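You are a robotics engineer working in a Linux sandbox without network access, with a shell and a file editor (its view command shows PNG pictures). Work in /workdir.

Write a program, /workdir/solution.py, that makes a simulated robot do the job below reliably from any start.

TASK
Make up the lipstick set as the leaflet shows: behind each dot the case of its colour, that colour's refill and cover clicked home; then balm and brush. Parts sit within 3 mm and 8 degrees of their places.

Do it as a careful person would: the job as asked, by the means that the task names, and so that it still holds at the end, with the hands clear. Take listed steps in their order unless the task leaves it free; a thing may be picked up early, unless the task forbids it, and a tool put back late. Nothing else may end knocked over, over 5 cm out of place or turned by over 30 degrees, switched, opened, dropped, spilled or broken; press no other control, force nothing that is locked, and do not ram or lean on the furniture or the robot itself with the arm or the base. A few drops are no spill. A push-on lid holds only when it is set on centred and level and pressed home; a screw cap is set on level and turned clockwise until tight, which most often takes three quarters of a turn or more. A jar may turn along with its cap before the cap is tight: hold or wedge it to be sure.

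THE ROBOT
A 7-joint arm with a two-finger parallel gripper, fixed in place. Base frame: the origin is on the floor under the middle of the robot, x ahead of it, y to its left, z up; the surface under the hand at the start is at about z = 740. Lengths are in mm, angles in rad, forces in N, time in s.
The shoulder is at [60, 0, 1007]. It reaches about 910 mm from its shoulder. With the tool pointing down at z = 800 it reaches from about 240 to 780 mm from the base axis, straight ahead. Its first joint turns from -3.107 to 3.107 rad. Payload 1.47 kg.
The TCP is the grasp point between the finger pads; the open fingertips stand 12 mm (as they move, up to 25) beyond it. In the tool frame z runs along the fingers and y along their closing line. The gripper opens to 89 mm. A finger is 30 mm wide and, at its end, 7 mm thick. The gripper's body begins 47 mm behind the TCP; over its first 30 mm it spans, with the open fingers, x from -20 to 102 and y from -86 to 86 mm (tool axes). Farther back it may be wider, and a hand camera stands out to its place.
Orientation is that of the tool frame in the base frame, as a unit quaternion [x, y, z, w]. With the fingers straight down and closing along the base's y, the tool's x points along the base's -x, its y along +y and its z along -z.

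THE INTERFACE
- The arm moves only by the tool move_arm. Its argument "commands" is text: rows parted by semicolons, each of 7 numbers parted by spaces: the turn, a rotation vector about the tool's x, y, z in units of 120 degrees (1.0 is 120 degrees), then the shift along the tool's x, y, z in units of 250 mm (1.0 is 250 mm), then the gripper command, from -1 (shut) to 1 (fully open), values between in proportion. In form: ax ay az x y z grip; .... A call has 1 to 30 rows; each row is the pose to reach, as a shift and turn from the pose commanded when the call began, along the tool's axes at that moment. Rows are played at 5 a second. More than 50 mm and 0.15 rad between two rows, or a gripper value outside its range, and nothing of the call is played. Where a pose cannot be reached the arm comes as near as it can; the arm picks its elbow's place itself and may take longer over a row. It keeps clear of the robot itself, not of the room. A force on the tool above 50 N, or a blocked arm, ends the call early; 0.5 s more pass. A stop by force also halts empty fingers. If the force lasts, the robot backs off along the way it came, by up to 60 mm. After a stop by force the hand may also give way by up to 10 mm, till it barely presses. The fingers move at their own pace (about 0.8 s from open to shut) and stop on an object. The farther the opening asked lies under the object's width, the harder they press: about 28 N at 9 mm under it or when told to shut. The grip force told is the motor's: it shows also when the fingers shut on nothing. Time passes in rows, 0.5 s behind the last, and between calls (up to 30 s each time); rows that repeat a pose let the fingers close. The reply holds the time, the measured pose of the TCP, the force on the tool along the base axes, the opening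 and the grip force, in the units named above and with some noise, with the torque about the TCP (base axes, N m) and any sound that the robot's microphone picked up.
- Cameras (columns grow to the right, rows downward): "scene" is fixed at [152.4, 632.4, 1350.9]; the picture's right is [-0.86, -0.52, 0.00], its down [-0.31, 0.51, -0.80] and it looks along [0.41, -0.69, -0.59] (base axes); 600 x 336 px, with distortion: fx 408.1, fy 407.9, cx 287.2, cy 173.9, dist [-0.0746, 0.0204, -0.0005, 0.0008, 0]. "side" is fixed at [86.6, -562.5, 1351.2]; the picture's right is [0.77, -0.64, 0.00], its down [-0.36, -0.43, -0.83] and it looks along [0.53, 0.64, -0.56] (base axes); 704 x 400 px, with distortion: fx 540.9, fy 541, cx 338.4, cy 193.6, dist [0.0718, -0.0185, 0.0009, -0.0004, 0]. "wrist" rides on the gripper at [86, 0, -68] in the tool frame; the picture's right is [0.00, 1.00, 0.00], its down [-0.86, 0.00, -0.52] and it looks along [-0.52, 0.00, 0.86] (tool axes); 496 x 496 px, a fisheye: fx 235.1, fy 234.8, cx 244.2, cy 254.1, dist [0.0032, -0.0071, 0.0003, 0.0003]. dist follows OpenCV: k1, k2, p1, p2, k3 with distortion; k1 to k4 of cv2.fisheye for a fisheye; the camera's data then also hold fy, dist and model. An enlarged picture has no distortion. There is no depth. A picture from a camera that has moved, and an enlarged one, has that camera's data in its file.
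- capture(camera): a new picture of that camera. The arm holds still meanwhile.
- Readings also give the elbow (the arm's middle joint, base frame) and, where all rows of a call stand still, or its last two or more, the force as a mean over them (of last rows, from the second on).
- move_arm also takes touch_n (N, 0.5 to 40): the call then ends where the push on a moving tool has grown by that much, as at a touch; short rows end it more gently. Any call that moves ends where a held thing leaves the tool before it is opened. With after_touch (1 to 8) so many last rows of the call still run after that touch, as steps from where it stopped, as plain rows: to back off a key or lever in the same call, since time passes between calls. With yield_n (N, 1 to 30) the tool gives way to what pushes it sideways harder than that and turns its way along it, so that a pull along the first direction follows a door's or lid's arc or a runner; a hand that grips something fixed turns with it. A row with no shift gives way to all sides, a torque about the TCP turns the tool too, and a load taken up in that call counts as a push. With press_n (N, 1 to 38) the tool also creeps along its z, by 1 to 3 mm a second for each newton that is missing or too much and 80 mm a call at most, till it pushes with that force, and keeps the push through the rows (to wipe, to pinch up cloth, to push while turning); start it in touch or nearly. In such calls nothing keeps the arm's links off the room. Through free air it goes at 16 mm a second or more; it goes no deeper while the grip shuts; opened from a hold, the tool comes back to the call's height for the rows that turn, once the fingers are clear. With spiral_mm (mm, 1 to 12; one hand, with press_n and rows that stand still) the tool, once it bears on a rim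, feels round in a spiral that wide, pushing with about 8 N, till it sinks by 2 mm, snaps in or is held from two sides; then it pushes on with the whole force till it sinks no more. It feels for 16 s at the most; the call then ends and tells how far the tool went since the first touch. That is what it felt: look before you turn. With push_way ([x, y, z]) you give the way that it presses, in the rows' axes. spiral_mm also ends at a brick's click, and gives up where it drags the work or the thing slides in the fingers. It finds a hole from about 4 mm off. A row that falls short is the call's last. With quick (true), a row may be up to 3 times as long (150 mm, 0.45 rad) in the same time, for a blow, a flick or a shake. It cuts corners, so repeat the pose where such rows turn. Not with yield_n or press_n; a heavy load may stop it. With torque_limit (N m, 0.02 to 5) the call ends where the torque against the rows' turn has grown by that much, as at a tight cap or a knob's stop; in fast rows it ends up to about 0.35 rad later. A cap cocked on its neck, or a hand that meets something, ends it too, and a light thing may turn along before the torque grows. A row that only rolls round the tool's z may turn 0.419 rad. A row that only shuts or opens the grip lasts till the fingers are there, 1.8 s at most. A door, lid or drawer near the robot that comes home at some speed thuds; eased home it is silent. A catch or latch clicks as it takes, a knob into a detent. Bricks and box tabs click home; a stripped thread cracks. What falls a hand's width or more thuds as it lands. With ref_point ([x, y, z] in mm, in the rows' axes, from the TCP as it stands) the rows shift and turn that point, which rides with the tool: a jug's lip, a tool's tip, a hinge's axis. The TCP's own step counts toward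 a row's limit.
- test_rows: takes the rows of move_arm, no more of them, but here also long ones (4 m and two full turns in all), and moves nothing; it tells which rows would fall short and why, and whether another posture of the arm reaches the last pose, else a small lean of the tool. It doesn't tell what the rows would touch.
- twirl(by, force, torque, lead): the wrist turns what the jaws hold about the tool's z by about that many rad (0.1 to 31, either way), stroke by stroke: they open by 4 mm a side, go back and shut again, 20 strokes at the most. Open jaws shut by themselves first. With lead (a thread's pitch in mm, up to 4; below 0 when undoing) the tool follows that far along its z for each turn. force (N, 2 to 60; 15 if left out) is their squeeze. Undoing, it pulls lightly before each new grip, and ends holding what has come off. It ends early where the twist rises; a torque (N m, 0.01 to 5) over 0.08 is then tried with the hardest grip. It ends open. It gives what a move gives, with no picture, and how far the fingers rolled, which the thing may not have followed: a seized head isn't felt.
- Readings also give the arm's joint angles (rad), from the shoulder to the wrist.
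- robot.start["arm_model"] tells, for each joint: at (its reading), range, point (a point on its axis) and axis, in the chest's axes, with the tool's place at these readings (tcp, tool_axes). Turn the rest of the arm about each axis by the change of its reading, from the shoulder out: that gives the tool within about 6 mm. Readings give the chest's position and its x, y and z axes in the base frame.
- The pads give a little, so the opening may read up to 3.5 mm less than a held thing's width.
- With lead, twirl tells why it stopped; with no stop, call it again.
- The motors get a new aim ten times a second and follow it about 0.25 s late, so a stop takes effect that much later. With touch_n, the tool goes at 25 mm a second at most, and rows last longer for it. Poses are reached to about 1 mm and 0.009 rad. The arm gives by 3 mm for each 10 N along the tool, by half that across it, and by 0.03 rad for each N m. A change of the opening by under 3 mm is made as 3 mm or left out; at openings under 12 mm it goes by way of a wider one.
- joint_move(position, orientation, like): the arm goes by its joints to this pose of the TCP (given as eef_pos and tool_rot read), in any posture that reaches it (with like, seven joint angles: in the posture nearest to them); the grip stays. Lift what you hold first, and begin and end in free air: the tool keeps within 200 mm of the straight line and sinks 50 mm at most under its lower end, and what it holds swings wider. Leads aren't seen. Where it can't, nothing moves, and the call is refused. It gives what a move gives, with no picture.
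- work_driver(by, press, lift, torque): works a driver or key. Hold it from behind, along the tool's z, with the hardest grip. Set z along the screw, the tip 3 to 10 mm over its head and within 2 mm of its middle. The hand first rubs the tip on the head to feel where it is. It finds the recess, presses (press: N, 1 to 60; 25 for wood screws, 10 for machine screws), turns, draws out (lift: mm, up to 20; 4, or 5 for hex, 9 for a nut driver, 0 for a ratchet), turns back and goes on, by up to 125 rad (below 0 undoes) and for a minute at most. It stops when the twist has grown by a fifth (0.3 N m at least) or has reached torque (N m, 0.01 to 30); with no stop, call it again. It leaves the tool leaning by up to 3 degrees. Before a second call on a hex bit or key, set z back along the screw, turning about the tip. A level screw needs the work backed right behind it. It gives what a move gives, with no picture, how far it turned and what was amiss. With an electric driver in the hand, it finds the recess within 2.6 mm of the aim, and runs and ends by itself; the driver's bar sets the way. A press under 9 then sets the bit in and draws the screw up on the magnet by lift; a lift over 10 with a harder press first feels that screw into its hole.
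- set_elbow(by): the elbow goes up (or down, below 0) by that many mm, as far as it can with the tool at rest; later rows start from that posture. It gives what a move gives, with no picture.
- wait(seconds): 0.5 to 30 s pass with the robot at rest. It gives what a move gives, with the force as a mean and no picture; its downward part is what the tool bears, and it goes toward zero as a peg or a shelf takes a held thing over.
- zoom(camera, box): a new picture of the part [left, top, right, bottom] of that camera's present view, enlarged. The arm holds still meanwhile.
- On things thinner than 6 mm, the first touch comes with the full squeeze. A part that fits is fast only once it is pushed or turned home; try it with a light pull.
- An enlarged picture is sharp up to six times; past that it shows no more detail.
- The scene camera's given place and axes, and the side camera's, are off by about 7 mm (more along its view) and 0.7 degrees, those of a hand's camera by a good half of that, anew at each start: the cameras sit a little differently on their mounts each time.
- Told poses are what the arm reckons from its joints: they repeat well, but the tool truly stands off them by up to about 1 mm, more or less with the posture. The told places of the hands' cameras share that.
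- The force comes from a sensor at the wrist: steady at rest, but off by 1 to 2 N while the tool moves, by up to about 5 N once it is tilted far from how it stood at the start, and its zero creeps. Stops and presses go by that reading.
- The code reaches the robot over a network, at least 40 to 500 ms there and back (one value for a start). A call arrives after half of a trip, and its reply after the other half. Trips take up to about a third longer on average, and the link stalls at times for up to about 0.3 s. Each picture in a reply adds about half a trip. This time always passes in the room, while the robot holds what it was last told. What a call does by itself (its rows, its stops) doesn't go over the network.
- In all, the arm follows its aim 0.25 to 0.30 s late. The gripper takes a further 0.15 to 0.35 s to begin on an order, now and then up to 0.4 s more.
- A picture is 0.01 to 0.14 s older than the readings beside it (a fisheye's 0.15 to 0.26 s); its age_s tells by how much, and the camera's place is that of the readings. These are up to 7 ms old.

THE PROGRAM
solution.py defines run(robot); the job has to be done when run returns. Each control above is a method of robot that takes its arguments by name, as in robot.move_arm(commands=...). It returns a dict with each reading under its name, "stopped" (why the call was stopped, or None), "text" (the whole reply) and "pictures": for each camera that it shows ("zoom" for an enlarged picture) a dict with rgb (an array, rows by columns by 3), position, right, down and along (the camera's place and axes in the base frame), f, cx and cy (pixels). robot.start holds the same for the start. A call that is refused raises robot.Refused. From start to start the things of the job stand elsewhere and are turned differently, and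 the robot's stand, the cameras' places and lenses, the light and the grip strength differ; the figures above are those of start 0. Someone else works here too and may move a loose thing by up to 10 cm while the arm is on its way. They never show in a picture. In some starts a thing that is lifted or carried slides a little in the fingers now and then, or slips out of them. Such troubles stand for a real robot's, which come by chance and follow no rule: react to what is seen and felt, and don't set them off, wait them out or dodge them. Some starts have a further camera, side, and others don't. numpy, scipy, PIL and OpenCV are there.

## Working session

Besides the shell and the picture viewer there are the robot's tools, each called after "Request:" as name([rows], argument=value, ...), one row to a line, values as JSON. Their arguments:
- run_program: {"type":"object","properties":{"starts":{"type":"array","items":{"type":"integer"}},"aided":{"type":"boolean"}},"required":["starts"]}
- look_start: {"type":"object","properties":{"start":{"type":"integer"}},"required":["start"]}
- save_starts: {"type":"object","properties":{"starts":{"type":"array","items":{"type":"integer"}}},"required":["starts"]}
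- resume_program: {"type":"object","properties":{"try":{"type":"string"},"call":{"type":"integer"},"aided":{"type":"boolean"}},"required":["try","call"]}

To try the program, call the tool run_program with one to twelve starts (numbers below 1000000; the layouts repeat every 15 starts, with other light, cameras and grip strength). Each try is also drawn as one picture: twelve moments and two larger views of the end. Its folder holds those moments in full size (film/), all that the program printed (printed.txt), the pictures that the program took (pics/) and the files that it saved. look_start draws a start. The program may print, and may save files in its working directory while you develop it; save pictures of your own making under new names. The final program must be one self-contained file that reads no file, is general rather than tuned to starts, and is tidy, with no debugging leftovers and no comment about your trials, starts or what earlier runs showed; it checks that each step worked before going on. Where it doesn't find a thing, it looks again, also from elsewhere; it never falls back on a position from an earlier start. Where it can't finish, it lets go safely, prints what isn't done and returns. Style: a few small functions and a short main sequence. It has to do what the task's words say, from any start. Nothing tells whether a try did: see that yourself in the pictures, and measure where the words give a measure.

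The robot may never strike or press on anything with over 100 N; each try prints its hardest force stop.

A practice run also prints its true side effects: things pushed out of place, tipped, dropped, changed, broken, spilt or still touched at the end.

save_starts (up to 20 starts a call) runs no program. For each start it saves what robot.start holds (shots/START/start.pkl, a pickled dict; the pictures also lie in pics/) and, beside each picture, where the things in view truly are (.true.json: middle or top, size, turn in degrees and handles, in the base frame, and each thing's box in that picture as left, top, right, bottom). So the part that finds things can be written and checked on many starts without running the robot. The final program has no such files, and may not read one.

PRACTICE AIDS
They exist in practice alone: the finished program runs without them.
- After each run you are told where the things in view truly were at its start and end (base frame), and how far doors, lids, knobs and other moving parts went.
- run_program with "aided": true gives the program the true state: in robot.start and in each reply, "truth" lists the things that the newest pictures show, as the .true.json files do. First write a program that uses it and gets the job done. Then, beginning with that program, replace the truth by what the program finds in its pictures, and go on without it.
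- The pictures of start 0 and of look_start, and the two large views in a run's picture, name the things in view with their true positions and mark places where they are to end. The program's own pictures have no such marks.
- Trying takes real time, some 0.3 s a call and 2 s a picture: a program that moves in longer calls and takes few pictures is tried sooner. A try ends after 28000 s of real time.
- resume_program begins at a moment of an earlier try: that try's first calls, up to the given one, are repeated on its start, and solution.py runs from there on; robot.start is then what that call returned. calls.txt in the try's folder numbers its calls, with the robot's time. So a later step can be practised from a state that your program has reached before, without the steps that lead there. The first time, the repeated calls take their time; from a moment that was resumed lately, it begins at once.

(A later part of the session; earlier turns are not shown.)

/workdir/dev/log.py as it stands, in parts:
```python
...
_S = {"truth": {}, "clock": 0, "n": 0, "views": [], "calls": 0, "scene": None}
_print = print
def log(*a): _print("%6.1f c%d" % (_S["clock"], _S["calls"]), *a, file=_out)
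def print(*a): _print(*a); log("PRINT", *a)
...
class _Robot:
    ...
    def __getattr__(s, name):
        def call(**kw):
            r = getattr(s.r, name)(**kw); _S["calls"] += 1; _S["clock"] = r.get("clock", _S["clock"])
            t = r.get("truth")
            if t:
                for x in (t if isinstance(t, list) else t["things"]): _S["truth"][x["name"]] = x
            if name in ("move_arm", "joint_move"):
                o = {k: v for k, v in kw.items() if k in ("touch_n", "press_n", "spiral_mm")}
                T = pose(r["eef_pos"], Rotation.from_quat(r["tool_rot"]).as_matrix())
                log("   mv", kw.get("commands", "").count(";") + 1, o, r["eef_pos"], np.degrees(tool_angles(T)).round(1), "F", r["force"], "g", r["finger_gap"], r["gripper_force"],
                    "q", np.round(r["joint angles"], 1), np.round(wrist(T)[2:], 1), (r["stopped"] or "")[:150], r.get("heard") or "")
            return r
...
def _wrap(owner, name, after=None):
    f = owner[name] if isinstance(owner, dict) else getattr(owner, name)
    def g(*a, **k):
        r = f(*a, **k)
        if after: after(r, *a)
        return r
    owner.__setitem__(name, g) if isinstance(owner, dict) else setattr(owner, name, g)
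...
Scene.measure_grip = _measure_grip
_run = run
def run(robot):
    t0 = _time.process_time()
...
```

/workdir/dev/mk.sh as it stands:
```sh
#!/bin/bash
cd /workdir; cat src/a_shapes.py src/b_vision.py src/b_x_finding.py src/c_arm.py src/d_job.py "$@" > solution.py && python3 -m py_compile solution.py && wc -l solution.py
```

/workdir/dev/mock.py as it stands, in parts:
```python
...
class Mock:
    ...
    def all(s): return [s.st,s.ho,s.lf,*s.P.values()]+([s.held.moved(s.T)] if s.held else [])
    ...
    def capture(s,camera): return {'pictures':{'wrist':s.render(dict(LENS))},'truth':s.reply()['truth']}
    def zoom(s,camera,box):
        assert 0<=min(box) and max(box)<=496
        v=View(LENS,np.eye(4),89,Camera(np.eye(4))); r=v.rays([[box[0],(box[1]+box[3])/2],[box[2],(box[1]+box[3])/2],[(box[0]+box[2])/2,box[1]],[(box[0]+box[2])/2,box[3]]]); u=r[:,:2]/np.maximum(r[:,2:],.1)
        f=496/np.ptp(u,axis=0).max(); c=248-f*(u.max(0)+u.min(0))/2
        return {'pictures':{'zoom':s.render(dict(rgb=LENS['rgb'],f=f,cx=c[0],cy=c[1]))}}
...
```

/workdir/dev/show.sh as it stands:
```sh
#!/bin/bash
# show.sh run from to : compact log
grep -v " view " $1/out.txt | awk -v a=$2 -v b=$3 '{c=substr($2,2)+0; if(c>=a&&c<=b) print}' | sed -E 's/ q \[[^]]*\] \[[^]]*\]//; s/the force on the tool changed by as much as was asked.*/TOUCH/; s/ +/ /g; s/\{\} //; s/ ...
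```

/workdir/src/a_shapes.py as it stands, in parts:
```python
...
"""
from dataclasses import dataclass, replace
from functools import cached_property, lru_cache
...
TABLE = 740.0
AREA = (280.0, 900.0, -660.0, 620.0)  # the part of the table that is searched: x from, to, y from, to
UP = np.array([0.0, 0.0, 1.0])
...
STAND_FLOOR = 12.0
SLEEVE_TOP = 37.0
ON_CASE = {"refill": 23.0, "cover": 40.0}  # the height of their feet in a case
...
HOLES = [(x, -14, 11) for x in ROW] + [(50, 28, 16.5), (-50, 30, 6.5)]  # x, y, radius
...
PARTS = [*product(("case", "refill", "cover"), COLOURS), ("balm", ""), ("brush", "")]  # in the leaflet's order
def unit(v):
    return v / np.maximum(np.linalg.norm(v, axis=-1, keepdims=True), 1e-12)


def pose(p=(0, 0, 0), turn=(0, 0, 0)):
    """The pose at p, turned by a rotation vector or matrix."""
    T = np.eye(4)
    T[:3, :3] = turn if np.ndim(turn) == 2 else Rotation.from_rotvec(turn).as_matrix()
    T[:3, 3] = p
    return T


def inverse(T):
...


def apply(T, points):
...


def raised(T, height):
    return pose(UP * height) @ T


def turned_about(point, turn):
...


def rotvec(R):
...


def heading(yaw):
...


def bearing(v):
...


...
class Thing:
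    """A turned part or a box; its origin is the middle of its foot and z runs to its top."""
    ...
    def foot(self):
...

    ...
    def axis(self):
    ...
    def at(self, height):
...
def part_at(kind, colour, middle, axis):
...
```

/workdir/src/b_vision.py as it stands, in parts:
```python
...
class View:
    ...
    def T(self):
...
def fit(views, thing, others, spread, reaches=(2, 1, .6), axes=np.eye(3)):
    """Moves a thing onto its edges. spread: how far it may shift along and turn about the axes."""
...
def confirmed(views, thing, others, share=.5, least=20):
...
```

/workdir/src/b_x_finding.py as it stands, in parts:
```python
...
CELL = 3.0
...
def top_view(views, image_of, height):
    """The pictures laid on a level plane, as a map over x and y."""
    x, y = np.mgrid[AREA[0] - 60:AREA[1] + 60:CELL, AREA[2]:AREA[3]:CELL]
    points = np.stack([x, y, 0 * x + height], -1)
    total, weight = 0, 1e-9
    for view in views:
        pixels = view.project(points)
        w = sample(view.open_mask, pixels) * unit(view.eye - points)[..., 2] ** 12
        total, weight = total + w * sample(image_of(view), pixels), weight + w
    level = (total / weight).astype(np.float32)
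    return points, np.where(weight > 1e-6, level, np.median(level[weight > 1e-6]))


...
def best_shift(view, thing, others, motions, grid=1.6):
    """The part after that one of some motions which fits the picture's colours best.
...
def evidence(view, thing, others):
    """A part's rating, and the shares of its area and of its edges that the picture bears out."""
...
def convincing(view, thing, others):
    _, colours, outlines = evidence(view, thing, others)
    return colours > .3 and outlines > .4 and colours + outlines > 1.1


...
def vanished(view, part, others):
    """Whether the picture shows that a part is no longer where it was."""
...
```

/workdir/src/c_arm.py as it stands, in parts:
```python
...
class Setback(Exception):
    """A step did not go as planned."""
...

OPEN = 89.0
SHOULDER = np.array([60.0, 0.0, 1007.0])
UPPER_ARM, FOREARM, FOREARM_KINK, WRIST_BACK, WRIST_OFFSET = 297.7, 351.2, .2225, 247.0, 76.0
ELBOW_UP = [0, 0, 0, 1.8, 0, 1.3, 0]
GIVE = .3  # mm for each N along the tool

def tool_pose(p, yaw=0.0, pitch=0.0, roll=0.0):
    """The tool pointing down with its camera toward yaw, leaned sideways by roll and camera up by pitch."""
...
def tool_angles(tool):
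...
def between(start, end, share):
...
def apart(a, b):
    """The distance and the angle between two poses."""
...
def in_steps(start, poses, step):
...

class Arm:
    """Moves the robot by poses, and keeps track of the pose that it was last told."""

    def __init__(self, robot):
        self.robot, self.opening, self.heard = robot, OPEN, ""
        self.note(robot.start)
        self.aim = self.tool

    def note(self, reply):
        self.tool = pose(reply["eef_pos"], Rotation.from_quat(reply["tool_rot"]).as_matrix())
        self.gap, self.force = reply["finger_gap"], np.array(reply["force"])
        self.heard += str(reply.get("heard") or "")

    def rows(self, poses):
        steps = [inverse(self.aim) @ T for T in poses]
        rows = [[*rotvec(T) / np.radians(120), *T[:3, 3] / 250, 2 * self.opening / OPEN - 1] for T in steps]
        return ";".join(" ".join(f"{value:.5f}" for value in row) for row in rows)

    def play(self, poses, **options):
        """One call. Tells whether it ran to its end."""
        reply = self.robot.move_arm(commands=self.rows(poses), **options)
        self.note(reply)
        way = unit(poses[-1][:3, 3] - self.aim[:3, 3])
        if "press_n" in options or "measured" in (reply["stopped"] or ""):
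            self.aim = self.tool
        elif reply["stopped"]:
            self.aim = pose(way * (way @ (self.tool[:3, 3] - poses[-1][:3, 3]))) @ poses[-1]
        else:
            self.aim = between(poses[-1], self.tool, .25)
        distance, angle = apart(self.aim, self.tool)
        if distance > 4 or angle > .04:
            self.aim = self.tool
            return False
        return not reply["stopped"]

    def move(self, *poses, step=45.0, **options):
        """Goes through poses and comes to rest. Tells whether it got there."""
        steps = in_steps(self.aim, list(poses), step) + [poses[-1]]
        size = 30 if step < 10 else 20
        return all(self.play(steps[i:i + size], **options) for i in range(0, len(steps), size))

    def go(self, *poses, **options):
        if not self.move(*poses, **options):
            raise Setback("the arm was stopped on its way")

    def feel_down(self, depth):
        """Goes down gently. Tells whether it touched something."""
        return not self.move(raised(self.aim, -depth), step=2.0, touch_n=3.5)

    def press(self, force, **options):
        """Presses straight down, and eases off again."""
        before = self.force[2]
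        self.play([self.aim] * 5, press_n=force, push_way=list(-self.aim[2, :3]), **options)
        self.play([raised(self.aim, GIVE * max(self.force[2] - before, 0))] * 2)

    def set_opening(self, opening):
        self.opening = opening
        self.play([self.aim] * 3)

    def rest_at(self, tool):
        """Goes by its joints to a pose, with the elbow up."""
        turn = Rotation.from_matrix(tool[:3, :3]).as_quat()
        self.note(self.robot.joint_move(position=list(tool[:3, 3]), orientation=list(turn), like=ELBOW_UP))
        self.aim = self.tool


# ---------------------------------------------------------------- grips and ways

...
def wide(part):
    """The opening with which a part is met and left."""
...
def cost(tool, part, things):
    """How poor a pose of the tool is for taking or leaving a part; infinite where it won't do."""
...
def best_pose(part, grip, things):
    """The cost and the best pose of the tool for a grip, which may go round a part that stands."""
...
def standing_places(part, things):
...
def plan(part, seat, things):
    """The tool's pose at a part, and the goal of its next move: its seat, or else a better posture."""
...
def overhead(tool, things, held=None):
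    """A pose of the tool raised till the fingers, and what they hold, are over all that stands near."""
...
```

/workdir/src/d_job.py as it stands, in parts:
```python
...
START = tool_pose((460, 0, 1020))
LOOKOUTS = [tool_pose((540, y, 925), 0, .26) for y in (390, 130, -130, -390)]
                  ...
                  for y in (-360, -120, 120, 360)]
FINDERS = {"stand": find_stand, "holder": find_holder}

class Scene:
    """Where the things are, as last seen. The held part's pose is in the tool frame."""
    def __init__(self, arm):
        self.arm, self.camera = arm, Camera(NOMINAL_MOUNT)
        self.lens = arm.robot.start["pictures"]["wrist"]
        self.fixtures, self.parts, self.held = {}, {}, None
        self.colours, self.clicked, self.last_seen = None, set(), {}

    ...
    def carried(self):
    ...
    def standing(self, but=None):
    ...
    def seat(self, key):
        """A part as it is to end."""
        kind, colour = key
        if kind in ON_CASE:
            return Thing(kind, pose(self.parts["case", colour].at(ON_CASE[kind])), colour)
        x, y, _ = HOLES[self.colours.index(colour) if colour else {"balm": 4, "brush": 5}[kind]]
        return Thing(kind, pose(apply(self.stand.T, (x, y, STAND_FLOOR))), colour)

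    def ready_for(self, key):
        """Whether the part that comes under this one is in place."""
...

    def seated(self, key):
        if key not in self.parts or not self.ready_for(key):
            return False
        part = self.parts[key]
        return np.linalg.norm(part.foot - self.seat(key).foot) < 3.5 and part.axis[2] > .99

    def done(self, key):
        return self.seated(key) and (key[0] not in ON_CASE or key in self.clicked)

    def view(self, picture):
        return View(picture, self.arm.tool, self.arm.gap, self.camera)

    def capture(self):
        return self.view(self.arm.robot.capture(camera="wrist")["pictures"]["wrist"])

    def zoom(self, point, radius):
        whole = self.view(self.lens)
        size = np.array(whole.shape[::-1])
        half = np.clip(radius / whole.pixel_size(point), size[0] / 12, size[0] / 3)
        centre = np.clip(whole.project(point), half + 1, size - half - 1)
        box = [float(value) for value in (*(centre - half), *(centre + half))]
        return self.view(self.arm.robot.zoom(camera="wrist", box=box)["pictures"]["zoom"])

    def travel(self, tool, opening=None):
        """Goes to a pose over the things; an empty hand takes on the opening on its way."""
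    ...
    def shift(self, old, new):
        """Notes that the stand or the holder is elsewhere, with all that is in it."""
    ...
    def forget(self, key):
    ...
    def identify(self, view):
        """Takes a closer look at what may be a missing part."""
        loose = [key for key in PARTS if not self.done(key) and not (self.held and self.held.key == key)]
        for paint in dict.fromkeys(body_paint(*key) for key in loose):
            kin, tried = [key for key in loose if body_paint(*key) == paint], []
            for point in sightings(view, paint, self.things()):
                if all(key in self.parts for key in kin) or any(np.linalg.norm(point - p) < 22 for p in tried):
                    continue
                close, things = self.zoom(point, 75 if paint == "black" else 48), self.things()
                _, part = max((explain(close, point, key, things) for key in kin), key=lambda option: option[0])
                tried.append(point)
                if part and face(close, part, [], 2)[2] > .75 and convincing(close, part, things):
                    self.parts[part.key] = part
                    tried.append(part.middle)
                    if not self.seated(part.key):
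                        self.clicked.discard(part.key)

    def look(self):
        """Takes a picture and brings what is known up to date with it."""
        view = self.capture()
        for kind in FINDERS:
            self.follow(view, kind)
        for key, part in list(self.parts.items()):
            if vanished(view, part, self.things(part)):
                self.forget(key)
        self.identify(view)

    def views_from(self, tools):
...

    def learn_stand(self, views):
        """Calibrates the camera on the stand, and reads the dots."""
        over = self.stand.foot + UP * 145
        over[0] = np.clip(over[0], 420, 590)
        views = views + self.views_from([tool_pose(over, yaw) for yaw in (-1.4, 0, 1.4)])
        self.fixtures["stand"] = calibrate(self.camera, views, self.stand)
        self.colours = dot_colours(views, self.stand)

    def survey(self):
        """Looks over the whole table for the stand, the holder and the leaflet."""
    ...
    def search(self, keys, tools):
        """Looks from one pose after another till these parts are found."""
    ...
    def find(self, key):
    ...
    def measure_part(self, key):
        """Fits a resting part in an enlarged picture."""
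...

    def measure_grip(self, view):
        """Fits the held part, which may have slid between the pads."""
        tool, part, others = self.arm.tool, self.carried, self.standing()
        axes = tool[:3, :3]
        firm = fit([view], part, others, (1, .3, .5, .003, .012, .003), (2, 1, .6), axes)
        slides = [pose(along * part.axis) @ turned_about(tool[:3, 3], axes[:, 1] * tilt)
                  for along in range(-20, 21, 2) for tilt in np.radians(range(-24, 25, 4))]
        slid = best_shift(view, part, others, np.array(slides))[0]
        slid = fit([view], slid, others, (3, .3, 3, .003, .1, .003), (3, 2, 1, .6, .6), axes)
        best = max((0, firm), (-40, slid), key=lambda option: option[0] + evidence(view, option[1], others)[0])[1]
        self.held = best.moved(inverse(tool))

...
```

```bash
cd /workdir; cp -r src src_v1; python3 - <<'E'
import re
p='src/c_arm.py'; s=open(p).read()
a=s.index('class Arm:'); b=s.index('# ---------------------------------------------------------------- grips and ways')
s=s[:a]+'''class Arm:
    """Moves the robot by poses, and keeps track of the pose that it was last told."""

    def __init__(self, robot):
        self.robot, self.opening, self.heard = robot, OPEN, ""
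        self.note(robot.start)
        self.aim = self.tool

    def note(self, reply):
        self.tool = pose(reply["eef_pos"], Rotation.from_quat(reply["tool_rot"]).as_matrix())
        self.gap, self.force = reply["finger_gap"], np.array(reply["force"])
        self.heard += str(reply.get("heard") or "")

    def call(self, control, **arguments):
        try:
            return getattr(self.robot, control)(**arguments)
        except self.robot.Refused as refusal:
            raise Setback(f"{control} was refused: {refusal}") from refusal

    def send(self, poses, **options):
        """One call with a row for each pose. Gives the reason why it was stopped, if it was."""
        steps = [inverse(self.aim) @ T for T in poses]
        rows = [[*rotvec(T) / np.radians(120), *T[:3, 3] / 250, 2 * self.opening / OPEN - 1] for T in steps]
        text = ";".join(" ".join(f"{value:.5f}" for value in row) for row in rows)
        reply = self.call("move_arm", commands=text, **options)
        self.note(reply)
        self.aim = self.tool if "measured" in (reply["stopped"] or "") else poses[-1]
        return reply["stopped"]

    def play(self, poses, **options):
        """One call in free air or up to a touch. Tells whether it ran to its end."""
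        way = unit(poses[-1][:3, 3] - self.aim[:3, 3])
        stopped = self.send(poses, **options)
        if stopped:
            self.aim = pose(way * (way @ (self.tool[:3, 3] - self.aim[:3, 3]))) @ self.aim
        distance, angle = apart(self.aim, self.tool)
        astray = distance > 3.5 or angle > .035
        self.aim = between(self.aim, self.tool, 1 if astray else .2)
        return not (stopped or astray)

    def move(self, *poses, step=45.0, **options):
        """Goes through poses and comes to rest. Tells whether it got there."""
        steps = in_steps(self.aim, list(poses), step) + [poses[-1]]
        size = 30 if step < 10 else 20
        return all(self.play(steps[i:i + size], **options) for i in range(0, len(steps), size))

    def go(self, *poses, **options):
        if not self.move(*poses, **options):
            raise Setback("the arm was stopped on its way")

    def feel_down(self, depth):
        """Goes down gently. Tells whether it touched something."""
        return not self.move(raised(self.aim, -depth), step=2.0, touch_n=3.5)

    def feel_round(self, width):
        """Searches for an opening under the held part; if there is none, backs off."""
        if not self.send([self.aim] * 5, press_n=7.0, spiral_mm=width, push_way=list(-self.aim[2, :3])):
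            self.send([raised(self.aim, 7)] * 3)
            self.aim = self.tool

    def press(self, limit):
        """Pushes down till something snaps, keeping in line as the arm gives. Tells the last force."""
        start, zero, self.heard = self.tool[:3, 3], self.force, ""
        ahead = -2.5 * (UP + OUTWARD_GIVE * heading(bearing(start - SHOULDER)))
        for _ in range(10):
            moved, force = self.tool[:3, 3] - start, self.force - zero
            if "snap" in self.heard or force[2] > limit or moved[2] < -6:
                break
            if self.send([pose(ahead + (.15 * force - .7 * moved) * (1, 1, 0)) @ self.aim] * 2):
                break
        self.send([self.tool] * 2)
        return force[2]

    def set_opening(self, opening):
        self.opening = opening
        self.play([self.aim] * 3)

    def wait(self, seconds):
        self.note(self.call("wait", seconds=seconds))

    def rest_at(self, tool):
        """Goes by its joints to a pose, with the elbow up."""
        turn = Rotation.from_matrix(tool[:3, :3]).as_quat()
        self.note(self.call("joint_move", position=list(tool[:3, 3]), orientation=list(turn), like=ELBOW_UP))
        self.aim = self.tool


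'''+s[b:]
s=s.replace('GIVE = .3  # mm for each N along the tool','OUTWARD_GIVE = .4  # how far the arm gives outward for each mm that it gives upward')
s=s.replace('OPEN = 89.0\n','OPEN, SHUT = 89.0, 0.0\n')
open(p,'w').write(s)

p='src/b_x_finding.py'; s=open(p).read()
s=s.replace('return colours > .3 and outlines > .4 and colours + outlines > 1.1','return colours > .35 and outlines > .55')
s=s.replace('np.mgrid[AREA[0] - 60:AREA[1] + 60:CELL, AREA[2]:AREA[3]:CELL]','np.mgrid[AREA[0]:AREA[1]:CELL, AREA[2]:AREA[3]:CELL]')
open(p,'w').write(s)
p='src/a_shapes.py'; s=open(p).read()
s=s.replace('AREA = (280.0, 900.0, -660.0, 620.0)','AREA = (220.0, 960.0, -660.0, 620.0)')
open(p,'w').write(s)

p='src/d_job.py'; s=open(p).read()
s=s.replace('self.arm.robot.capture(camera="wrist")','self.arm.call("capture", camera="wrist")').replace('self.arm.robot.zoom(camera="wrist", box=box)','self.arm.call("zoom", camera="wrist", box=box)')
s=s.replace('self.fixtures, self.parts, self.held = {}, {}, None','self.fixtures, self.parts, self.held, self.taken = {}, {}, None, None')
s=s.replace('''        if kind in ON_CASE:
            return Thing(kind, pose(self.parts["case", colour].at(ON_CASE[kind])), colour)
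        x, y, _ = HOLES[self.colours.index(colour) if colour else {"balm": 4, "brush": 5}[kind]]
        return Thing(kind, pose(apply(self.stand.T, (x, y, STAND_FLOOR))), colour)
''','''        x, y, _ = HOLES[self.colours.index(colour) if colour else {"balm": 4, "brush": 5}[kind]]
        return Thing(kind, pose(apply(self.stand.T, (x, y, STAND_FLOOR + ON_CASE.get(kind, 0)))), colour)
''')
a=s.index('    def measure_grip(self, view):')
s=s[:a]+'''    def hold(self, part):
        """Notes a part as held, at its pose in the base frame."""
        self.held = self.taken = part.moved(inverse(self.arm.tool))

    def measure_grip(self, view):
        """Fits the held part, which may have slid between the pads."""
        tool, others = self.arm.tool, self.standing()
        part, axes = self.taken.moved(tool), tool[:3, :3]
        firm = fit([view], part, others, (.8, .3, .1, .002, .006, .002), (2, 1, .6), axes)
        slides = [pose(along * part.axis) @ turned_about(tool[:3, 3], axes[:, 1] * tilt)
                  for along in range(-20, 21, 2) for tilt in np.radians(range(-24, 25, 4))]
        slid = best_shift(view, part, others, np.array(slides))[0]
        slid = fit([view], slid, others, (3, .3, 3, .003, .1, .003), (3, 2, 1, .6, .6), axes)
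        if evidence(view, slid, others)[0] > evidence(view, firm, others)[0] + 60:
            self.hold(slid)
        else:
            self.held = firm.moved(inverse(tool))

    def measure_seat(self, view, key):
        """Fits the stand, and the case if a part is to go on it. Gives the middle of the opening."""
        kind, colour = key
        others = self.things(self.stand)
        stand = fit([view], self.stand, others, (2, 2, 0, 0, 0, .01), (2, 1, .6))
        if not confirmed([view], stand, others, .45):
            raise Setback("the stand is not where it was")
        self.shift(self.stand, stand)
        if kind not in ON_CASE:
            return self.seat(key).at(stand.length - STAND_FLOOR)
        others = self.things(self.parts.get(("case", colour)))
        case = fit([view], self.seat(("case", colour)), others, (.5, .5, 0, 0, 0, 0), (1.5, 1, .6))
        if not confirmed([view], case, others, .35):
            raise Setback("its case is not where it was")
        return case.at(case.length if kind == "refill" else ON_CASE["refill"] + SLEEVE_TOP)


# ---------------------------------------------------------------- handling a part

def holding(scene):
    return abs(scene.arm.gap - 2 * scene.held.radius + 1) < 3


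def check_grip(scene):
    if not holding(scene):
        raise Setback("it is not in the fingers")


def rise(scene):
    scene.arm.go(overhead(scene.arm.aim, scene.standing(), scene.held))


def squared(grip):
    """A part, in the tool frame, as the closing pads bring it between them."""
    turn = turned_about(grip.middle, np.cross(grip.axis, unit(grip.axis * (1, 0, 1))))
    return grip.moved(pose((0, -grip.middle[1], 0)) @ turn)


def take(scene, key, tool):
    """Goes over a part, looks again, and grips it."""
    arm, planned = scene.arm, scene.parts[key]
    scene.travel(overhead(tool, scene.standing()), wide(planned))
    scene.look()
    part = scene.measure_part(key)
    tool = part.T @ inverse(planned.T) @ tool
    if apart(part.T, planned.T)[0] > 10 or cost(tool, part, scene.standing(part)) == np.inf:
        raise Setback("things have moved")
    arm.go(raised(tool, arm.aim[2, 3] - tool[2, 3]))
    arm.move(raised(tool, 6), step=5.0, touch_n=4.0)
    if apart(arm.aim, tool)[0] < 8 and arm.feel_down(arm.aim[2, 3] - tool[2, 3]):
        arm.go(raised(arm.aim, .8))
    if apart(arm.aim, tool)[0] > 3.5:
        raise Setback("the fingers met something")
    scene.hold(squared(part.moved(inverse(arm.tool))).moved(arm.tool))
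    scene.forget(key)
    arm.set_opening(SHUT)
    check_grip(scene)


def let_go(scene, part):
    """Opens the fingers, leaving the held part at a pose, and rises clear."""
    scene.held, scene.parts[part.key] = None, part
    scene.arm.set_opening(wide(part))
    rise(scene)


def carry(scene, goal_of):
    """Brings the held part over its goal, and follows the goal if that has moved meanwhile."""
    for _ in range(3):
        goal, things = goal_of(), scene.standing()
        total, tool = best_pose(goal, inverse(scene.held.T), things)
        if total == np.inf:
            raise Setback("there is no room for the hand")
        over = overhead(tool, things, scene.held)
        rise(scene)
        scene.travel(over)
        check_grip(scene)
        try:
            scene.look()
        except Lost:
            scene.survey()
        if max(apart(goal.T, goal_of().T)[0], apart(scene.arm.aim, over)[0]) < 4:
            if cost(tool, goal, scene.standing()) < np.inf:
                scene.measure_grip(scene.zoom(scene.carried.middle, goal.length / 2 + 18))
                return
    raise Setback("its place keeps changing")


def hold_over(scene, point, axis=UP):
    """Brings the held part's foot sideways and then down to a point, with its axis set right."""
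    arm, part = scene.arm, scene.carried
    turn = np.cross(part.axis, axis)
    turn *= np.linalg.norm(turn) > .02
    over = pose((point - part.foot) * (1, 1, 0)) @ turned_about(part.foot, turn) @ arm.tool
    free = arm.move(over, raised(over, point[2] - part.foot[2]), step=5.0, touch_n=4.0)
    for _ in range(3):
        off = (point - scene.carried.foot) * (1, 1, 0)
        if free and np.linalg.norm(off) > .4:
            free = arm.move(pose(.7 * off) @ arm.aim, touch_n=4.0)
    check_grip(scene)


def set_down(scene, goal):
    """Leaves the held part on the table."""
    arm = scene.arm
    carry(scene, lambda: goal)
    hold_over(scene, goal.foot + UP * 10, goal.axis)
    touched = arm.feel_down(scene.carried.foot[2] - goal.foot[2] + 6)
    check_grip(scene)
    arm.go(raised(arm.aim, .3 * touched))
    middle = scene.carried.middle
    let_go(scene, part_at(*goal.key, (*middle[:2], goal.middle[2]), goal.axis))


def enter(scene, key):
    """Lines the held part up with its seat and lowers it in."""
    arm, seat = scene.arm, scene.seat(key)
    hold_over(scene, seat.at(45 if key[0] == "cover" else 27))
    for attempt, aside in enumerate((0, 0, .8, -.8, 0)):
        view = scene.zoom((scene.carried.at(20) + seat.at(18)) / 2, 45)
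        scene.measure_grip(view)
        mouth = scene.measure_seat(view, key)
        hold_over(scene, mouth + UP * 2.5 + aside * unit(arm.aim[:3, 0] * (1, 1, 0)))
        arm.feel_down(scene.carried.foot[2] - seat.foot[2] + 3)
        check_grip(scene)
        short = scene.carried.foot[2] - mouth[2]
        if 1 < abs(short) < 8:
            scene.hold(scene.carried.moved(pose(-UP * short)))
        if attempt and abs(short) < 4:
            arm.feel_round(3.0)
        if scene.carried.foot[2] < mouth[2] - 8:
            return
        arm.go(raised(arm.aim, max(0, mouth[2] + 7 - scene.carried.foot[2])))
    raise Setback("it does not go in")


def push_home(scene, key, again):
    """Leaves the held part at the bottom of its seat; a refill or a cover is pressed till it clicks."""
    arm, seat = scene.arm, scene.seat(key)
    if scene.carried.foot[2] > seat.foot[2] + 4:
        arm.feel_down(scene.carried.foot[2] - seat.foot[2])
    try:
        if key[0] in ON_CASE:
            force = arm.press(CLICK_LIMIT)
            if "snap" in arm.heard or again and force > CLICK_LIMIT:
                scene.clicked.add(key)
    finally:
        let_go(scene, seat)
    scene.measure_part(key)


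def advance(scene, key):
    """One move of a part: into its seat, or into a posture from which it can get there."""
    part, seat = scene.find(key), scene.seat(key)
    if scene.done(key):
        return
    in_seat = scene.seated(key)
    tool, goal = plan(part, seat, scene.standing(part))
    take(scene, key, tool)
    if goal is not seat:
        return set_down(scene, goal)
    if not in_seat:
        carry(scene, lambda: scene.seat(key))
        enter(scene, key)
    push_home(scene, key, again=in_seat)


def recover(scene):
    """After a setback: frees the hand and rises clear."""
    arm = scene.arm
    if scene.held and holding(scene):
        set_down(scene, standing_places(scene.carried, scene.standing())[0])
    elif scene.held:
        scene.last_seen[scene.held.key] = scene.carried.middle
        arm.opening, scene.held = wide(scene.held), None
        arm.wait(3)
    rise(scene)
    scene.look()


def persist(scene, name, step, finished, tries):
    """Repeats a step till it has done its work, recovering from setbacks."""
    trouble = None
    for _ in range(tries):
        try:
            if isinstance(trouble, Lost):
                scene.survey()
            if trouble or scene.held:
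                recover(scene)
            trouble = None
            if finished():
                return
            step()
        except Setback as setback:
            trouble = setback
            print(f"{name}: {setback}")


def name_of(key):
    return " ".join(key[::-1]).strip()


def put_in_place(scene, key):
    persist(scene, name_of(key), lambda: advance(scene, key),
            lambda: scene.done(key) or not scene.ready_for(key), tries=10)


def inspect(scene):
    """Looks at the stand from two sides, forgetting what is no longer in its place."""
    for yaw in (-.7, .7):
        scene.travel(tool_pose(scene.over_stand(165), yaw), OPEN)
        scene.look()


def withdraw(scene):
    """Frees the hand and takes it clear of everything."""
    persist(scene, "the hand", lambda: scene.travel(START, OPEN),
            lambda: apart(scene.arm.tool, START)[0] < 5, tries=4)


def run(robot):
    arm = Arm(robot)
    scene = Scene(arm)
    arm.rest_at(START)
    persist(scene, "the survey", scene.survey, lambda: scene.colours, tries=3)
    if scene.colours:
        persist(scene, "the search", lambda: scene.search(PARTS, LOOKOUTS), lambda: scene.parts, tries=3)
        for _ in range(3):
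            for key in PARTS:
                put_in_place(scene, key)
            persist(scene, "the check", lambda: inspect(scene), lambda: False, tries=1)
            if all(scene.done(key) for key in PARTS):
                break
    withdraw(scene)
    left = [name_of(key) for key in PARTS if not (scene.colours and scene.done(key))]
    print("Not done: " + ", ".join(left) if left else "The set is made up.")
'''
s=s.replace('''        over = self.stand.foot + UP * 145
        over[0] = np.clip(over[0], 420, 590)
        views = views + self.views_from([tool_pose(over, yaw) for yaw in (-1.4, 0, 1.4)])
''','''        views = views + self.views_from([tool_pose(self.over_stand(145), yaw) for yaw in (-1.4, 0, 1.4)])
''')
s=s.replace('''    def learn_stand(self, views):''','''    def over_stand(self, height):
        x, y, z = self.stand.foot
        return np.clip(x, 420, 590), y, z + height

    def learn_stand(self, views):''')
s=s.replace('FINDERS = {','CLICK_LIMIT = 20.0\nFINDERS = {')
open(p,'w').write(s)
E
cat dev/mock.py | head -150
```

```text
"""crude stand-in robot: python3 dev/mock.py layout [events]"""
import sys,os,pickle,time
src=open('/workdir/solution.py').read(); os.makedirs('/tmp/mock'+sys.argv[1],exist_ok=True); os.chdir('/tmp/mock'+sys.argv[1])
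exec(compile(src,'solution.py','exec'))
LAY=pickle.load(open('/workdir/dev/layouts.pkl','rb'))
def tname(p): return {'balm':'lip balm pot','brush':'lip brush'}.get(p.kind,f'{p.colour} lipstick {p.kind}')
t4=open('/workdir/dev/t4.py').read(); exec(t4[t4.index('def world'):t4.index('if __name__')])
RGB=dict(purple=(70,40,85),pink=(170,100,120),red=(140,35,35),orange=(190,95,40))
LENS=pickle.load(open('/workdir/shots/0/start.pkl','rb'))['pictures']['wrist']
rng=np.random.default_rng(0)
class Mock:
    class Refused(Exception): pass
    def __init__(s,k,ev):
        s.st,s.ho,s.lf,s.P=world(k); s.T=tool_pose((470,0,1040),np.pi); s.cmd=s.T; s.gap=89; s.held=None; s.clock=0; s.ev=ev; s.clicked=set(); s.n=0; s.grips=0
        s.cam=Camera(NOMINAL_MOUNT@pose((1,-2,2),(.004,-.005,.003))); s.start=s.reply(); s.start['pictures']={'wrist':LENS}
    def all(s): return [s.st,s.ho,s.lf,*s.P.values()]+([s.held.moved(s.T)] if s.held else [])
    def reply(s,stopped=None,heard=None,F=0):
        return {'eef_pos':list(s.T[:3,3].round(1)),'tool_rot':list(Rotation.from_matrix(s.T[:3,:3]).as_quat().round(3)),'finger_gap':s.gap,'gripper_force':0,'force':[0,0,F],'stopped':stopped,'heard':heard,'joint angles':[0],'clock':s.clock,
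          'truth':[dict(name=tname(p),centre=p.middle,tilt=np.degrees(np.arccos(min(1,p.axis[2]))).round()) for p in s.all()[3:]]}
    def joint_move(s,position,orientation,like): s.T=s.cmd=pose(position,Rotation.from_quat(orientation).as_matrix()); return s.reply()
    def wait(s,seconds): return s.reply()
    def floor(s,p):
        if p.lying: return ground(p.middle,[s.st,s.ho])+p.radius
        z=ground(p.foot,[s.st,s.ho])
        for t in [s.st,s.ho,*s.P.values()]:
            for f in sockets(p.kind,t):
                d=np.hypot(*(f-p.foot)[:2])
                if t.kind=='case':
                    if d<15: return f[2]+1.5*(p.key not in s.clicked) if d<1.2 else t.top+20*(p.kind=='cover')
                elif d<1.1: z=f[2]
        return z
    def move_arm(s,commands,touch_n=None,press_n=None,spiral_mm=None,push_way=None):
        rows=np.array([[float(v) for v in r.split()] for r in commands.split(';')]); assert len(rows)<=30 and np.isfinite(rows).all()
        c0=prev=s.cmd; s.clock+=.5
        for r in rows:
            T=c0@pose(r[3:6]*250,r[:3]*np.radians(120)); d,a=apart(prev,T); assert d<=50 and a<=.15 and abs(r[6])<=1,(d,a); prev=T; s.clock+=.2
            s.cmd=T; s.T=pose(rng.normal(0,.15,3))@T
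            if s.held:
                p=s.held.moved(s.T); pen=s.floor(p)-p.foot[2]
                if pen>1.5 and touch_n: s.T=raised(s.T,pen); s.cmd=raised(T,pen); return s.reply('touch',F=3)
                if pen>3: log('MOCK hard push',pen)
                if d>30 and ('slip%d'%s.grips) in s.ev:
                    s.ev.remove('slip%d'%s.grips); m=p.middle+[30,-40,0]; m[2]=ground(m,[s.st,s.ho])+p.radius; s.P[p.key]=part_at(*p.key,m,heading(rng.uniform(0,6))); s.held=None; s.gap=(r[6]+1)*44.5; log('MOCK slip'); return s.reply('held thing left')
                if d>30 and ('slide%d'%s.grips) in s.ev: s.ev.remove('slide%d'%s.grips); s.held=s.held.moved(pose((1,0,4),(0,.06,0))); log('MOCK slide')
                if d>30 and ('stand%d'%s.grips) in s.ev:
                    s.ev.remove('stand%d'%s.grips); M=pose((-60,-30,0))@turned_about(s.st.foot,UP*.2); s.P={k:q.moved(M) if under(q.foot,[s.st]) else q for k,q in s.P.items()}; s.st=s.st.moved(M); log('MOCK stand moved')
            elif d>30:
                for e in list(s.ev):
                    if e.startswith('move%d:'%s.grips): s.ev.remove(e); k=PARTS[int(e.split(':')[1])]; s.P[k]=s.P[k].moved(pose((-80,40,0))); log('MOCK moved',k)
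            g=(r[6]+1)*44.5
            if s.held and g>2*s.held.radius+1:
                p=s.held.moved(s.T); s.P[p.key]=p.moved(pose(UP*(s.floor(p)-p.foot[2]))); s.held=None
            if not s.held and g<s.gap:
                for k,p in list(s.P.items()):
                    q=p.moved(inverse(s.T)); pts=np.array([q.at(h) for h in np.linspace(0,q.length,12)])
                    if g<2*p.radius and ((abs(pts[:,0])<15)&(abs(pts[:,1])<6)&(pts[:,2]<25)&(pts[:,2]>-15)).any() and not (k[0]=='refill' and np.linalg.norm(s.P['cover',k[1]].middle-p.middle)<20):
                        s.held=q.moved(pose((0,-q.middle[1],0))@squared(q)); del s.P[k]; s.grips+=1; break
            s.gap=2*s.held.radius-.2 if s.held else g
            pts=apply(s.T,np.concatenate(hand_points(round(s.gap)))); c=[(distance_to(t,pts).min(),t.name) for t in [s.st,s.ho,s.lf,*s.P.values()]]+[(pts[:,2].min()-TABLE,'table')]
            if min(c)[0]<-.5: log('MOCK COLLISION',min(c))
        if press_n and s.held:
            p=s.held.moved(s.T); heard=None
            if spiral_mm:
                f=min((f for t in [s.st,*s.P.values()] for f in sockets(p.kind,t)),key=lambda f:np.linalg.norm((f-p.foot)[:2])); s.T=pose((f-p.foot)*(1,1,0))@s.T; p=s.held.moved(s.T)
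            if press_n>12 and p.kind in ON_CASE and p.key not in s.clicked: s.clicked.add(p.key); heard='snap'
            s.T=s.cmd=raised(s.T,s.floor(p)-p.foot[2]); return s.reply(None,heard,press_n)
        return s.reply()
    def render(s,pic):
        v=View(pic,s.T,s.gap,s.cam); px=np.mgrid[:496,:496].T.reshape(-1,2); rays=v.rays(px); th=s.all()+v.hand
        d,i,m=cast(th,v.eye,rays); im=np.full((len(px),3),105.)
        for j,t in enumerate(th):
            w=np.flatnonzero(i==j); mm=m[w]
            if t.turned: c=np.array(RGB.get(t.colour,(0,0,0))); pal={BODY:c,BORE:c*.4,GOLD:(150,115,45),MINT:(95,130,108),BLACK:(25,25,25),HAIR:(80,50,30),NONE:c}
            else: c=np.array(dict(stand=(180,180,178),holder=(175,140,100),leaflet=(160,160,158),hand=(35,35,35))[t.kind]); pal={TOP:c,SIDE:c*.75,HOLE:(70,70,70),DOT:c}
            for k,c in pal.items(): im[w[mm==k]]=c
            if t.kind=='stand':
                w=w[mm==DOT]; x=apply(inverse(t.T),v.eye+rays[w]*d[w,None])[:,0]; im[w]=np.array([RGB[c] for c in COLOURS])[np.clip(((100-x)//50).astype(int),0,3)]*1.2
        pic['rgb']=np.clip(cv2.GaussianBlur(im.reshape(496,496,3),(0,0),.7)+rng.normal(0,2,(496,496,3)),0,255).astype(np.uint8); return pic
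    def capture(s,camera): return {'pictures':{'wrist':s.render(dict(LENS))},'truth':s.reply()['truth']}
    def zoom(s,camera,box):
        assert 0<=min(box) and max(box)<=496
        v=View(LENS,np.eye(4),89,Camera(np.eye(4))); r=v.rays([[box[0],(box[1]+box[3])/2],[box[2],(box[1]+box[3])/2],[(box[0]+box[2])/2,box[1]],[(box[0]+box[2])/2,box[3]]]); u=r[:,:2]/np.maximum(r[:,2:],.1)
        f=496/np.ptp(u,axis=0).max(); c=248-f*(u.max(0)+u.min(0))/2
        return {'pictures':{'zoom':s.render(dict(rgb=LENS['rgb'],f=f,cx=c[0],cy=c[1]))}}
m=Mock(int(sys.argv[1]),sys.argv[2:]); run(m); _print(len(m.clicked),[k for k,p in m.P.items() if not under(p.foot,[m.st])])
```

```bash
cd /workdir; python3 - <<'E'
p='src/d_job.py'; s=open(p).read()
def rep(a,b):
    global s
    assert a in s,a
    s=s.replace(a,b)
rep('self.colours, self.clicked, self.last_seen = None, set(), {}','self.colours, self.joined, self.last_seen = None, set(), {}')
a=s.index('    def seated(self, key):'); b=s.index('    def view(self, picture):')
s=s[:a]+'''    def seated(self, key):
        if key not in self.parts or not self.ready_for(key):
            return False
        part, seat = self.parts[key], self.seat(key)
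        return (abs(part.foot - seat.foot) < (8, 8, 3.5)).all() and part.axis[2] > .99

    def done(self, key):
        return key in self.joined or key[0] not in ON_CASE and self.seated(key)

'''+s[b:]
rep('''                    if not self.seated(part.key):
                        self.clicked.discard(part.key)
''','')
rep('if vanished(view, part, self.things(part)):','if key not in self.joined and vanished(view, part, self.things(part)):')
rep('''    def hold(self, part):''','''    def check_seated(self, key):
        """Checks in an enlarged picture that a part is in its seat."""
        seat, others = self.seat(key), self.things(self.parts[key])
        view = self.zoom(seat.middle, seat.length / 2 + 20)
        if not convincing(view, fit([view], seat, others, (1, 1, .3, 0, 0, 0)), others):
            self.forget(key)
            raise Setback("it is not in its seat")

    def hold(self, part):''')
rep('''                scene.clicked.add(key)
''','''                scene.joined |= {key, ("case", key[1])}
''')
rep('''        let_go(scene, seat)
    scene.measure_part(key)
''','''        let_go(scene, seat)
    if key not in scene.joined:
        scene.check_seated(key)
''')
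a=s.index('def persist(')
s=s[:a]+'''def persist(scene, step, *arguments, tries=6):
    """Does a step, recovering from setbacks and trying again. Tells whether it worked."""
    trouble = None
    for _ in range(tries):
        try:
            if isinstance(trouble, Lost):
                scene.survey()
            if trouble or scene.held:
                recover(scene)
            step(scene, *arguments)
            return True
        except Setback as setback:
            trouble = setback
    print(f"Giving up for now: {trouble}")
    return False


# ---------------------------------------------------------------- the job

def look_round(scene):
    scene.arm.rest_at(START)
    scene.survey()
    scene.search(PARTS, LOOKOUTS)


def put_in_place(scene, key):
    for _ in range(4):
        if scene.ready_for(key) and not scene.done(key):
            advance(scene, key)


def inspect(scene):
    """Looks at the stand from two sides, forgetting what is no longer in its place."""
    for yaw in (-.7, .7):
        scene.travel(tool_pose(scene.over_stand(165), yaw), OPEN)
        scene.look()


def withdraw(scene):
    """Takes the hand clear; a part for which no better place was found is left where it is."""
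    if scene.held:
        scene.arm.feel_down(scene.carried.foot[2] - TABLE + 5)
        let_go(scene, scene.carried)
    scene.travel(START, OPEN)


def run(robot):
    scene = Scene(Arm(robot))
    left = PARTS
    if persist(scene, look_round, tries=3):
        for _ in range(3):
            for key in left:
                persist(scene, put_in_place, key)
            persist(scene, inspect, tries=2)
            left = [key for key in PARTS if not scene.done(key)]
            if not left:
                break
    with suppress(Setback):
        withdraw(scene)
    names = [f"{colour} {kind}".strip() for kind, colour in left]
    print("Not done: " + ", ".join(names) if left else "The set is made up.")
'''
open(p,'w').write(s)
p='src/a_shapes.py'; s=open(p).read()
rep('from dataclasses import','from contextlib import suppress\nfrom dataclasses import')
open(p,'w').write(s)

p='dev/mock.py'; s=open(p).read()
rep("if pen>3: log('MOCK hard push',pen)","""if pen>14: log('MOCK hard push',pen)
                if pen>0 and not press_n:
                    if pen>7 and p.kind in ON_CASE and p.key not in s.clicked and p.foot[2]+pen<s.st.top+(10 if p.kind=='refill' else 26): s.clicked.add(p.key); heard='snap'; pen-=1.5
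                    s.T=raised(s.T,pen); F=pen/.45
                else: F=0""")
rep("c0=prev=s.cmd; s.clock+=.5","c0=prev=s.cmd; s.clock+=.5; F=0; heard=None")
rep("s.held=q.moved(pose((0,-q.middle[1],0))@squared(q))","s.held=squared(q)")
rep("return s.reply(None,heard,press_n)\n        return s.reply()","return s.reply('sank, measured',heard,press_n)\n        return s.reply(None,heard,F)")
open(p,'w').write(s)

p='dev/log.py'; s=open(p).read()
rep('_run = run\n','''def _init(self, *a):
    Exception.__init__(self, *a); _print("c%d %s" % (_S["calls"], a[0][:60])); log("SETBACK", *a)
Setback.__init__ = _init
_wrap(Arm, "press", lambda r, a, l: log("pressed", round(r, 1), a.heard))
_run = run
''')
open(p,'w').write(s)
E
dev/mk.sh dev/log.py; (time python3 dev/mock.py 0) 2>&1 | tail -12
```

```text
1612 solution.py
Still running in the background as job /tmp/bash_jobs.1000/aa6bcfab175d (pid 2703).
```

```bash
cd /workdir; tail -5 /tmp/mock0/out.txt | cut -c1-200; grep -c . /tmp/mock0/out.txt; grep SETBACK /tmp/mock0/out.txt | head -20; nproc; uptime
```

```text
1701.0 c1435 view 781 fisheye
1701.0 c1436 view 782 zoom [513.06  89.02 765.  ]
1701.0 c1436   seen orange cover [512.99  63.45 792.51] [0. 0. 1.] False [414.5    0.87   0.46] err [ -52.01 -129.55   30.51] tilt 0.0
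1701.0 c1437 view 783 zoom [640.32  23.73 765.  ]
1701.0 c1437   seen red refill [615.15  21.81 802.51] [0. 0. 1.] True [348.74   0.96   0.61] err [ 10.76   3.12 -17.  ] tilt 0.0
2062
 183.1 c169 SETBACK it is not in its seat
 189.0 c178 SETBACK it is not where it was
 196.1 c187 SETBACK it is not where it was
 203.2 c196 SETBACK it is not where it was
 210.3 c206 SETBACK it is not where it was
 217.4 c215 SETBACK it is not where it was
 254.0 c244 SETBACK the arm was stopped on its way
 288.9 c276 SETBACK it is not in its seat
 342.8 c318 SETBACK it is not to be seen
 398.3 c360 SETBACK it is not to be seen
 453.6 c402 SETBACK it is not to be seen
 508.9 c444 SETBACK it is not to be seen
 565.8 c485 SETBACK it is not in its seat
 630.7 c534 SETBACK it is not to be seen
 697.4 c581 SETBACK it is not to be seen
 724.1 c607 SETBACK it is not where it was
 748.5 c635 SETBACK it is not where it was
 773.4 c663 SETBACK it is not where it was
 795.2 c685 SETBACK it is not in its seat
 859.9 c740 SETBACK it is not to be seen
2
 19:45:28 up  1:30,  0 users,  load average: 1.66, 1.37, 0.82
```

```bash
cd /workdir; kill -- -$(cat /tmp/bash_jobs.1000/aa6bcfab175d/pid); dev/show.sh /tmp/mock0 150 172 170
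```

```text
 161.5 c151 seen orange refill [ 640.14 -199.83 767.51] [0. 0. 1.] True [779.08 0.99 1. ] err [0.09 0.03 0. ] tilt 0.0
 162.4 c152 mv 2 [np.float64(640.4), np.float64(-199.8), np.float64(836.6)] [-14.9 -0. 0. ] F [0, 0, 0] g 26.999930000000003 0 
 164.9 c153 mv 10 {touch_n: 4.0} [np.float64(640.2), np.float64(-199.8), np.float64(791.7)] [-15.1 -0. 0. ] F [0, 0, 0] g 26.999930000000003 0 
 166.4 c154 mv 5 {touch_n: 3.5} [np.float64(640.1), np.float64(-199.7), np.float64(785.8)] [-15.1 -0. 0. ] F [0, 0, 0] g 26.999930000000003 0 
 166.4 c154 forget (refill, orange)
 167.5 c155 mv 3 [np.float64(640.2), np.float64(-199.7), np.float64(786.1)] [-15.1 -0. 0. ] F [0, 0, 0] g 15.8 0 
 168.6 c156 mv 3 [np.float64(640.3), np.float64(-199.8), np.float64(848.7)] [-15.1 -0. 0. ] F [0, 0, 0] g 15.8 0 
 171.5 c157 mv 12 [np.float64(511.0), np.float64(52.7), np.float64(894.1)] [-0. -0. 0.] F [0, 0, 0] g 15.8 0 
 171.5 c159 grip orange refill foot [ 0.08 0. 45.8 ] -> [-0.37 -0.05 45.79] turn [-0. -0. -0.] [803.28 0.99 1. ] err [-0.08 0.04 -0.18] tilt 0.0
 174.4 c160 mv 12 {touch_n: 4.0} [np.float64(511.5), np.float64(52.3), np.float64(847.7)] [-0. -0. 0.] F [0, 0, 0] g 15.8 0 
 174.4 c161 grip orange refill foot [-0.37 -0.05 45.79] -> [-0.36 -0.05 45.79] turn [0. 0. 0.] [796.17 0.98 1. ] err [-0.07 0.01 -0.25] tilt 0.0
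 174.4 c161 mouth [511.33 52.78 792. ] stand [530.1 30.95 740. ] foot [511.14 52.35 801.91]
 175.7 c162 mv 4 {touch_n: 4.0} [np.float64(511.5), np.float64(52.7), np.float64(840.5)] [-0. -0. 0.] F [0, 0, 0] g 15.8 0 
 178.4 c163 mv 13 {touch_n: 3.5} [np.float64(511.5), np.float64(52.4), np.float64(822.1)] [-0. -0. 0.] F [0, 0, 3] g 15.8 0 touch 
 179.3 c164 mv 2 [np.float64(510.4), np.float64(52.4), np.float64(822.1)] [-0. -0. 0.] F [0, 0, np.float64(5.942656518053456)] g 15.8 0 
 179.3 c164 MOCK hard push 20.54955819081897
 179.3 c164 MOCK hard push 20.37667960527267
 180.2 c165 mv 2 [np.float64(510.4), np.float64(52.3), np.float64(837.6)] [-0. -0. 0.] F [0, 0, np.float64(45.281510233939265)] g 15.8 0 
 181.1 c166 mv 2 [np.float64(510.4), np.float64(52.3), np.float64(837.7)] [-0. -0. 0.] F [0, 0, 0] g 15.8 0 
 181.1 c166 pressed 42.3 
 182.2 c167 mv 3 [np.float64(510.3), np.float64(52.4), np.float64(837.4)] [-0. -0. 0.] F [0, 0, 0] g 26.999930000000003 0 
 183.1 c168 mv 2 [np.float64(510.4), np.float64(52.4), np.float64(871.9)] [-0. -0. 0.] F [0, 0, 0] g 26.999930000000003 0 
 183.1 c169 seen orange refill [510.56 52.5 802.55] [0. 0. 1.] False [161.47 0.82 0.28] err [ 0.65 0.05 -16.96] tilt 0.0
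 183.1 c169 forget (refill, orange)
 183.1 c169 SETBACK it is not in its seat
 184.0 c170 mv 2 [np.float64(510.5), np.float64(52.3), np.float64(871.5)] [-0. -0. 0.] F [0, 0, 0] g 26.999930000000003 0 
 184.0 c172 seen orange cover [474.98 53.39 780.5 ] [ 1. -0.08 0. ] False [597.63 0.92 0.41] err [ -90.02 -139.61 18.5 ] tilt 0.0
```

```bash
cd /workdir; python3 - <<'E'
def rep(a,b):
    global s
    assert a in s,a
    s=s.replace(a,b)
p='dev/mock.py'; s=open(p).read()
rep("if d<1.2 else","if d<1.2+4*(p.foot[2]<f[2]+8) else")
open(p,'w').write(s)
p='dev/log.py'; s=open(p).read()
rep('''            t = r.get("truth")
''','''            if _S["clock"] > 1300: raise RuntimeError("watchdog")
            t = r.get("truth")
''')
rep('o, r["eef_pos"], np.degrees(tool_angles(T)).round(1), "F", r["force"]','o, np.array(r["eef_pos"]), np.degrees(tool_angles(T)).round(1), "F", np.array(r["force"])')
open(p,'w').write(s)
E
dev/mk.sh dev/log.py; (time timeout 400 python3 dev/mock.py 0) 2>&1 | tail -12 &  (timeout 400 python3 dev/mock.py 5 slip2 slide6 move3:10 stand12) 2>&1 | tail -12; wait
```

```text
1613 solution.py
c198 the arm was stopped on its way
The set is made up.
clock 486 cpu 100 views 124
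8 []

real	1m56.994s
user	1m38.314s
sys	0m2.195s
c63 the arm was stopped on its way
The set is made up.
clock 454 cpu 100 views 121
8 []
```

```bash
cd /workdir; dev/show.sh /tmp/mock0 195 200 150; grep -h "MOCK" /tmp/mock0/out.txt /tmp/mock5/out.txt
```

```text
 217.3 c195 mv 10 {touch_n: 4.0} [ 530.9 -188.6 798.6] [-15.1 -0. 0. ] F [0 0 0] g 26.999930000000003 0 
 218.6 c196 mv 4 {touch_n: 3.5} [ 530.6 -188.8 792.6] [-15.1 -0. 0. ] F [0 0 0] g 26.999930000000003 0 
 218.6 c196 forget (refill, red)
 218.6 c196 MOCK hard push 16.563294135607293
 218.6 c196 MOCK hard push 16.466844540460443
 219.7 c197 mv 3 [ 530.5 -188.7 809.2] [-15.1 -0. 0. ] F [ 0. 0. 36.59] g 15.8 0 snap
 220.6 c198 mv 2 [ 530.5 -188.8 832. ] [-15.1 -0. 0. ] F [0 0 0] g 15.8 0 
 220.6 c198 SETBACK the arm was stopped on its way
 221.5 c199 mv 2 [ 530.8 -188.7 848.9] [-15.1 -0. 0. ] F [0 0 0] g 15.8 0 
 223.4 c200 mv 7 [ 420. -240.2 848.7] [-30. -0. 0.] F [0 0 0] g 15.8 0 
 218.6 c196 MOCK hard push 16.563294135607293
 218.6 c196 MOCK hard push 16.466844540460443
  62.0 c62 MOCK slip
  86.3 c84 MOCK moved ('cover', 'pink')
  94.5 c90 MOCK COLLISION (np.float64(-0.8988591846669198), 'pink cover')
  94.5 c90 MOCK COLLISION (np.float64(-0.879148567246947), 'pink cover')
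  94.5 c90 MOCK COLLISION (np.float64(-1.0255930592483935), 'pink cover')
  95.8 c91 MOCK COLLISION (np.float64(-0.5666954324411098), 'pink cover')
  95.8 c91 MOCK COLLISION (np.float64(-1.0265298317407883), 'pink cover')
  95.8 c91 MOCK COLLISION (np.float64(-0.9756099333491726), 'pink cover')
 139.4 c128 MOCK slide
 282.8 c250 MOCK stand moved
```

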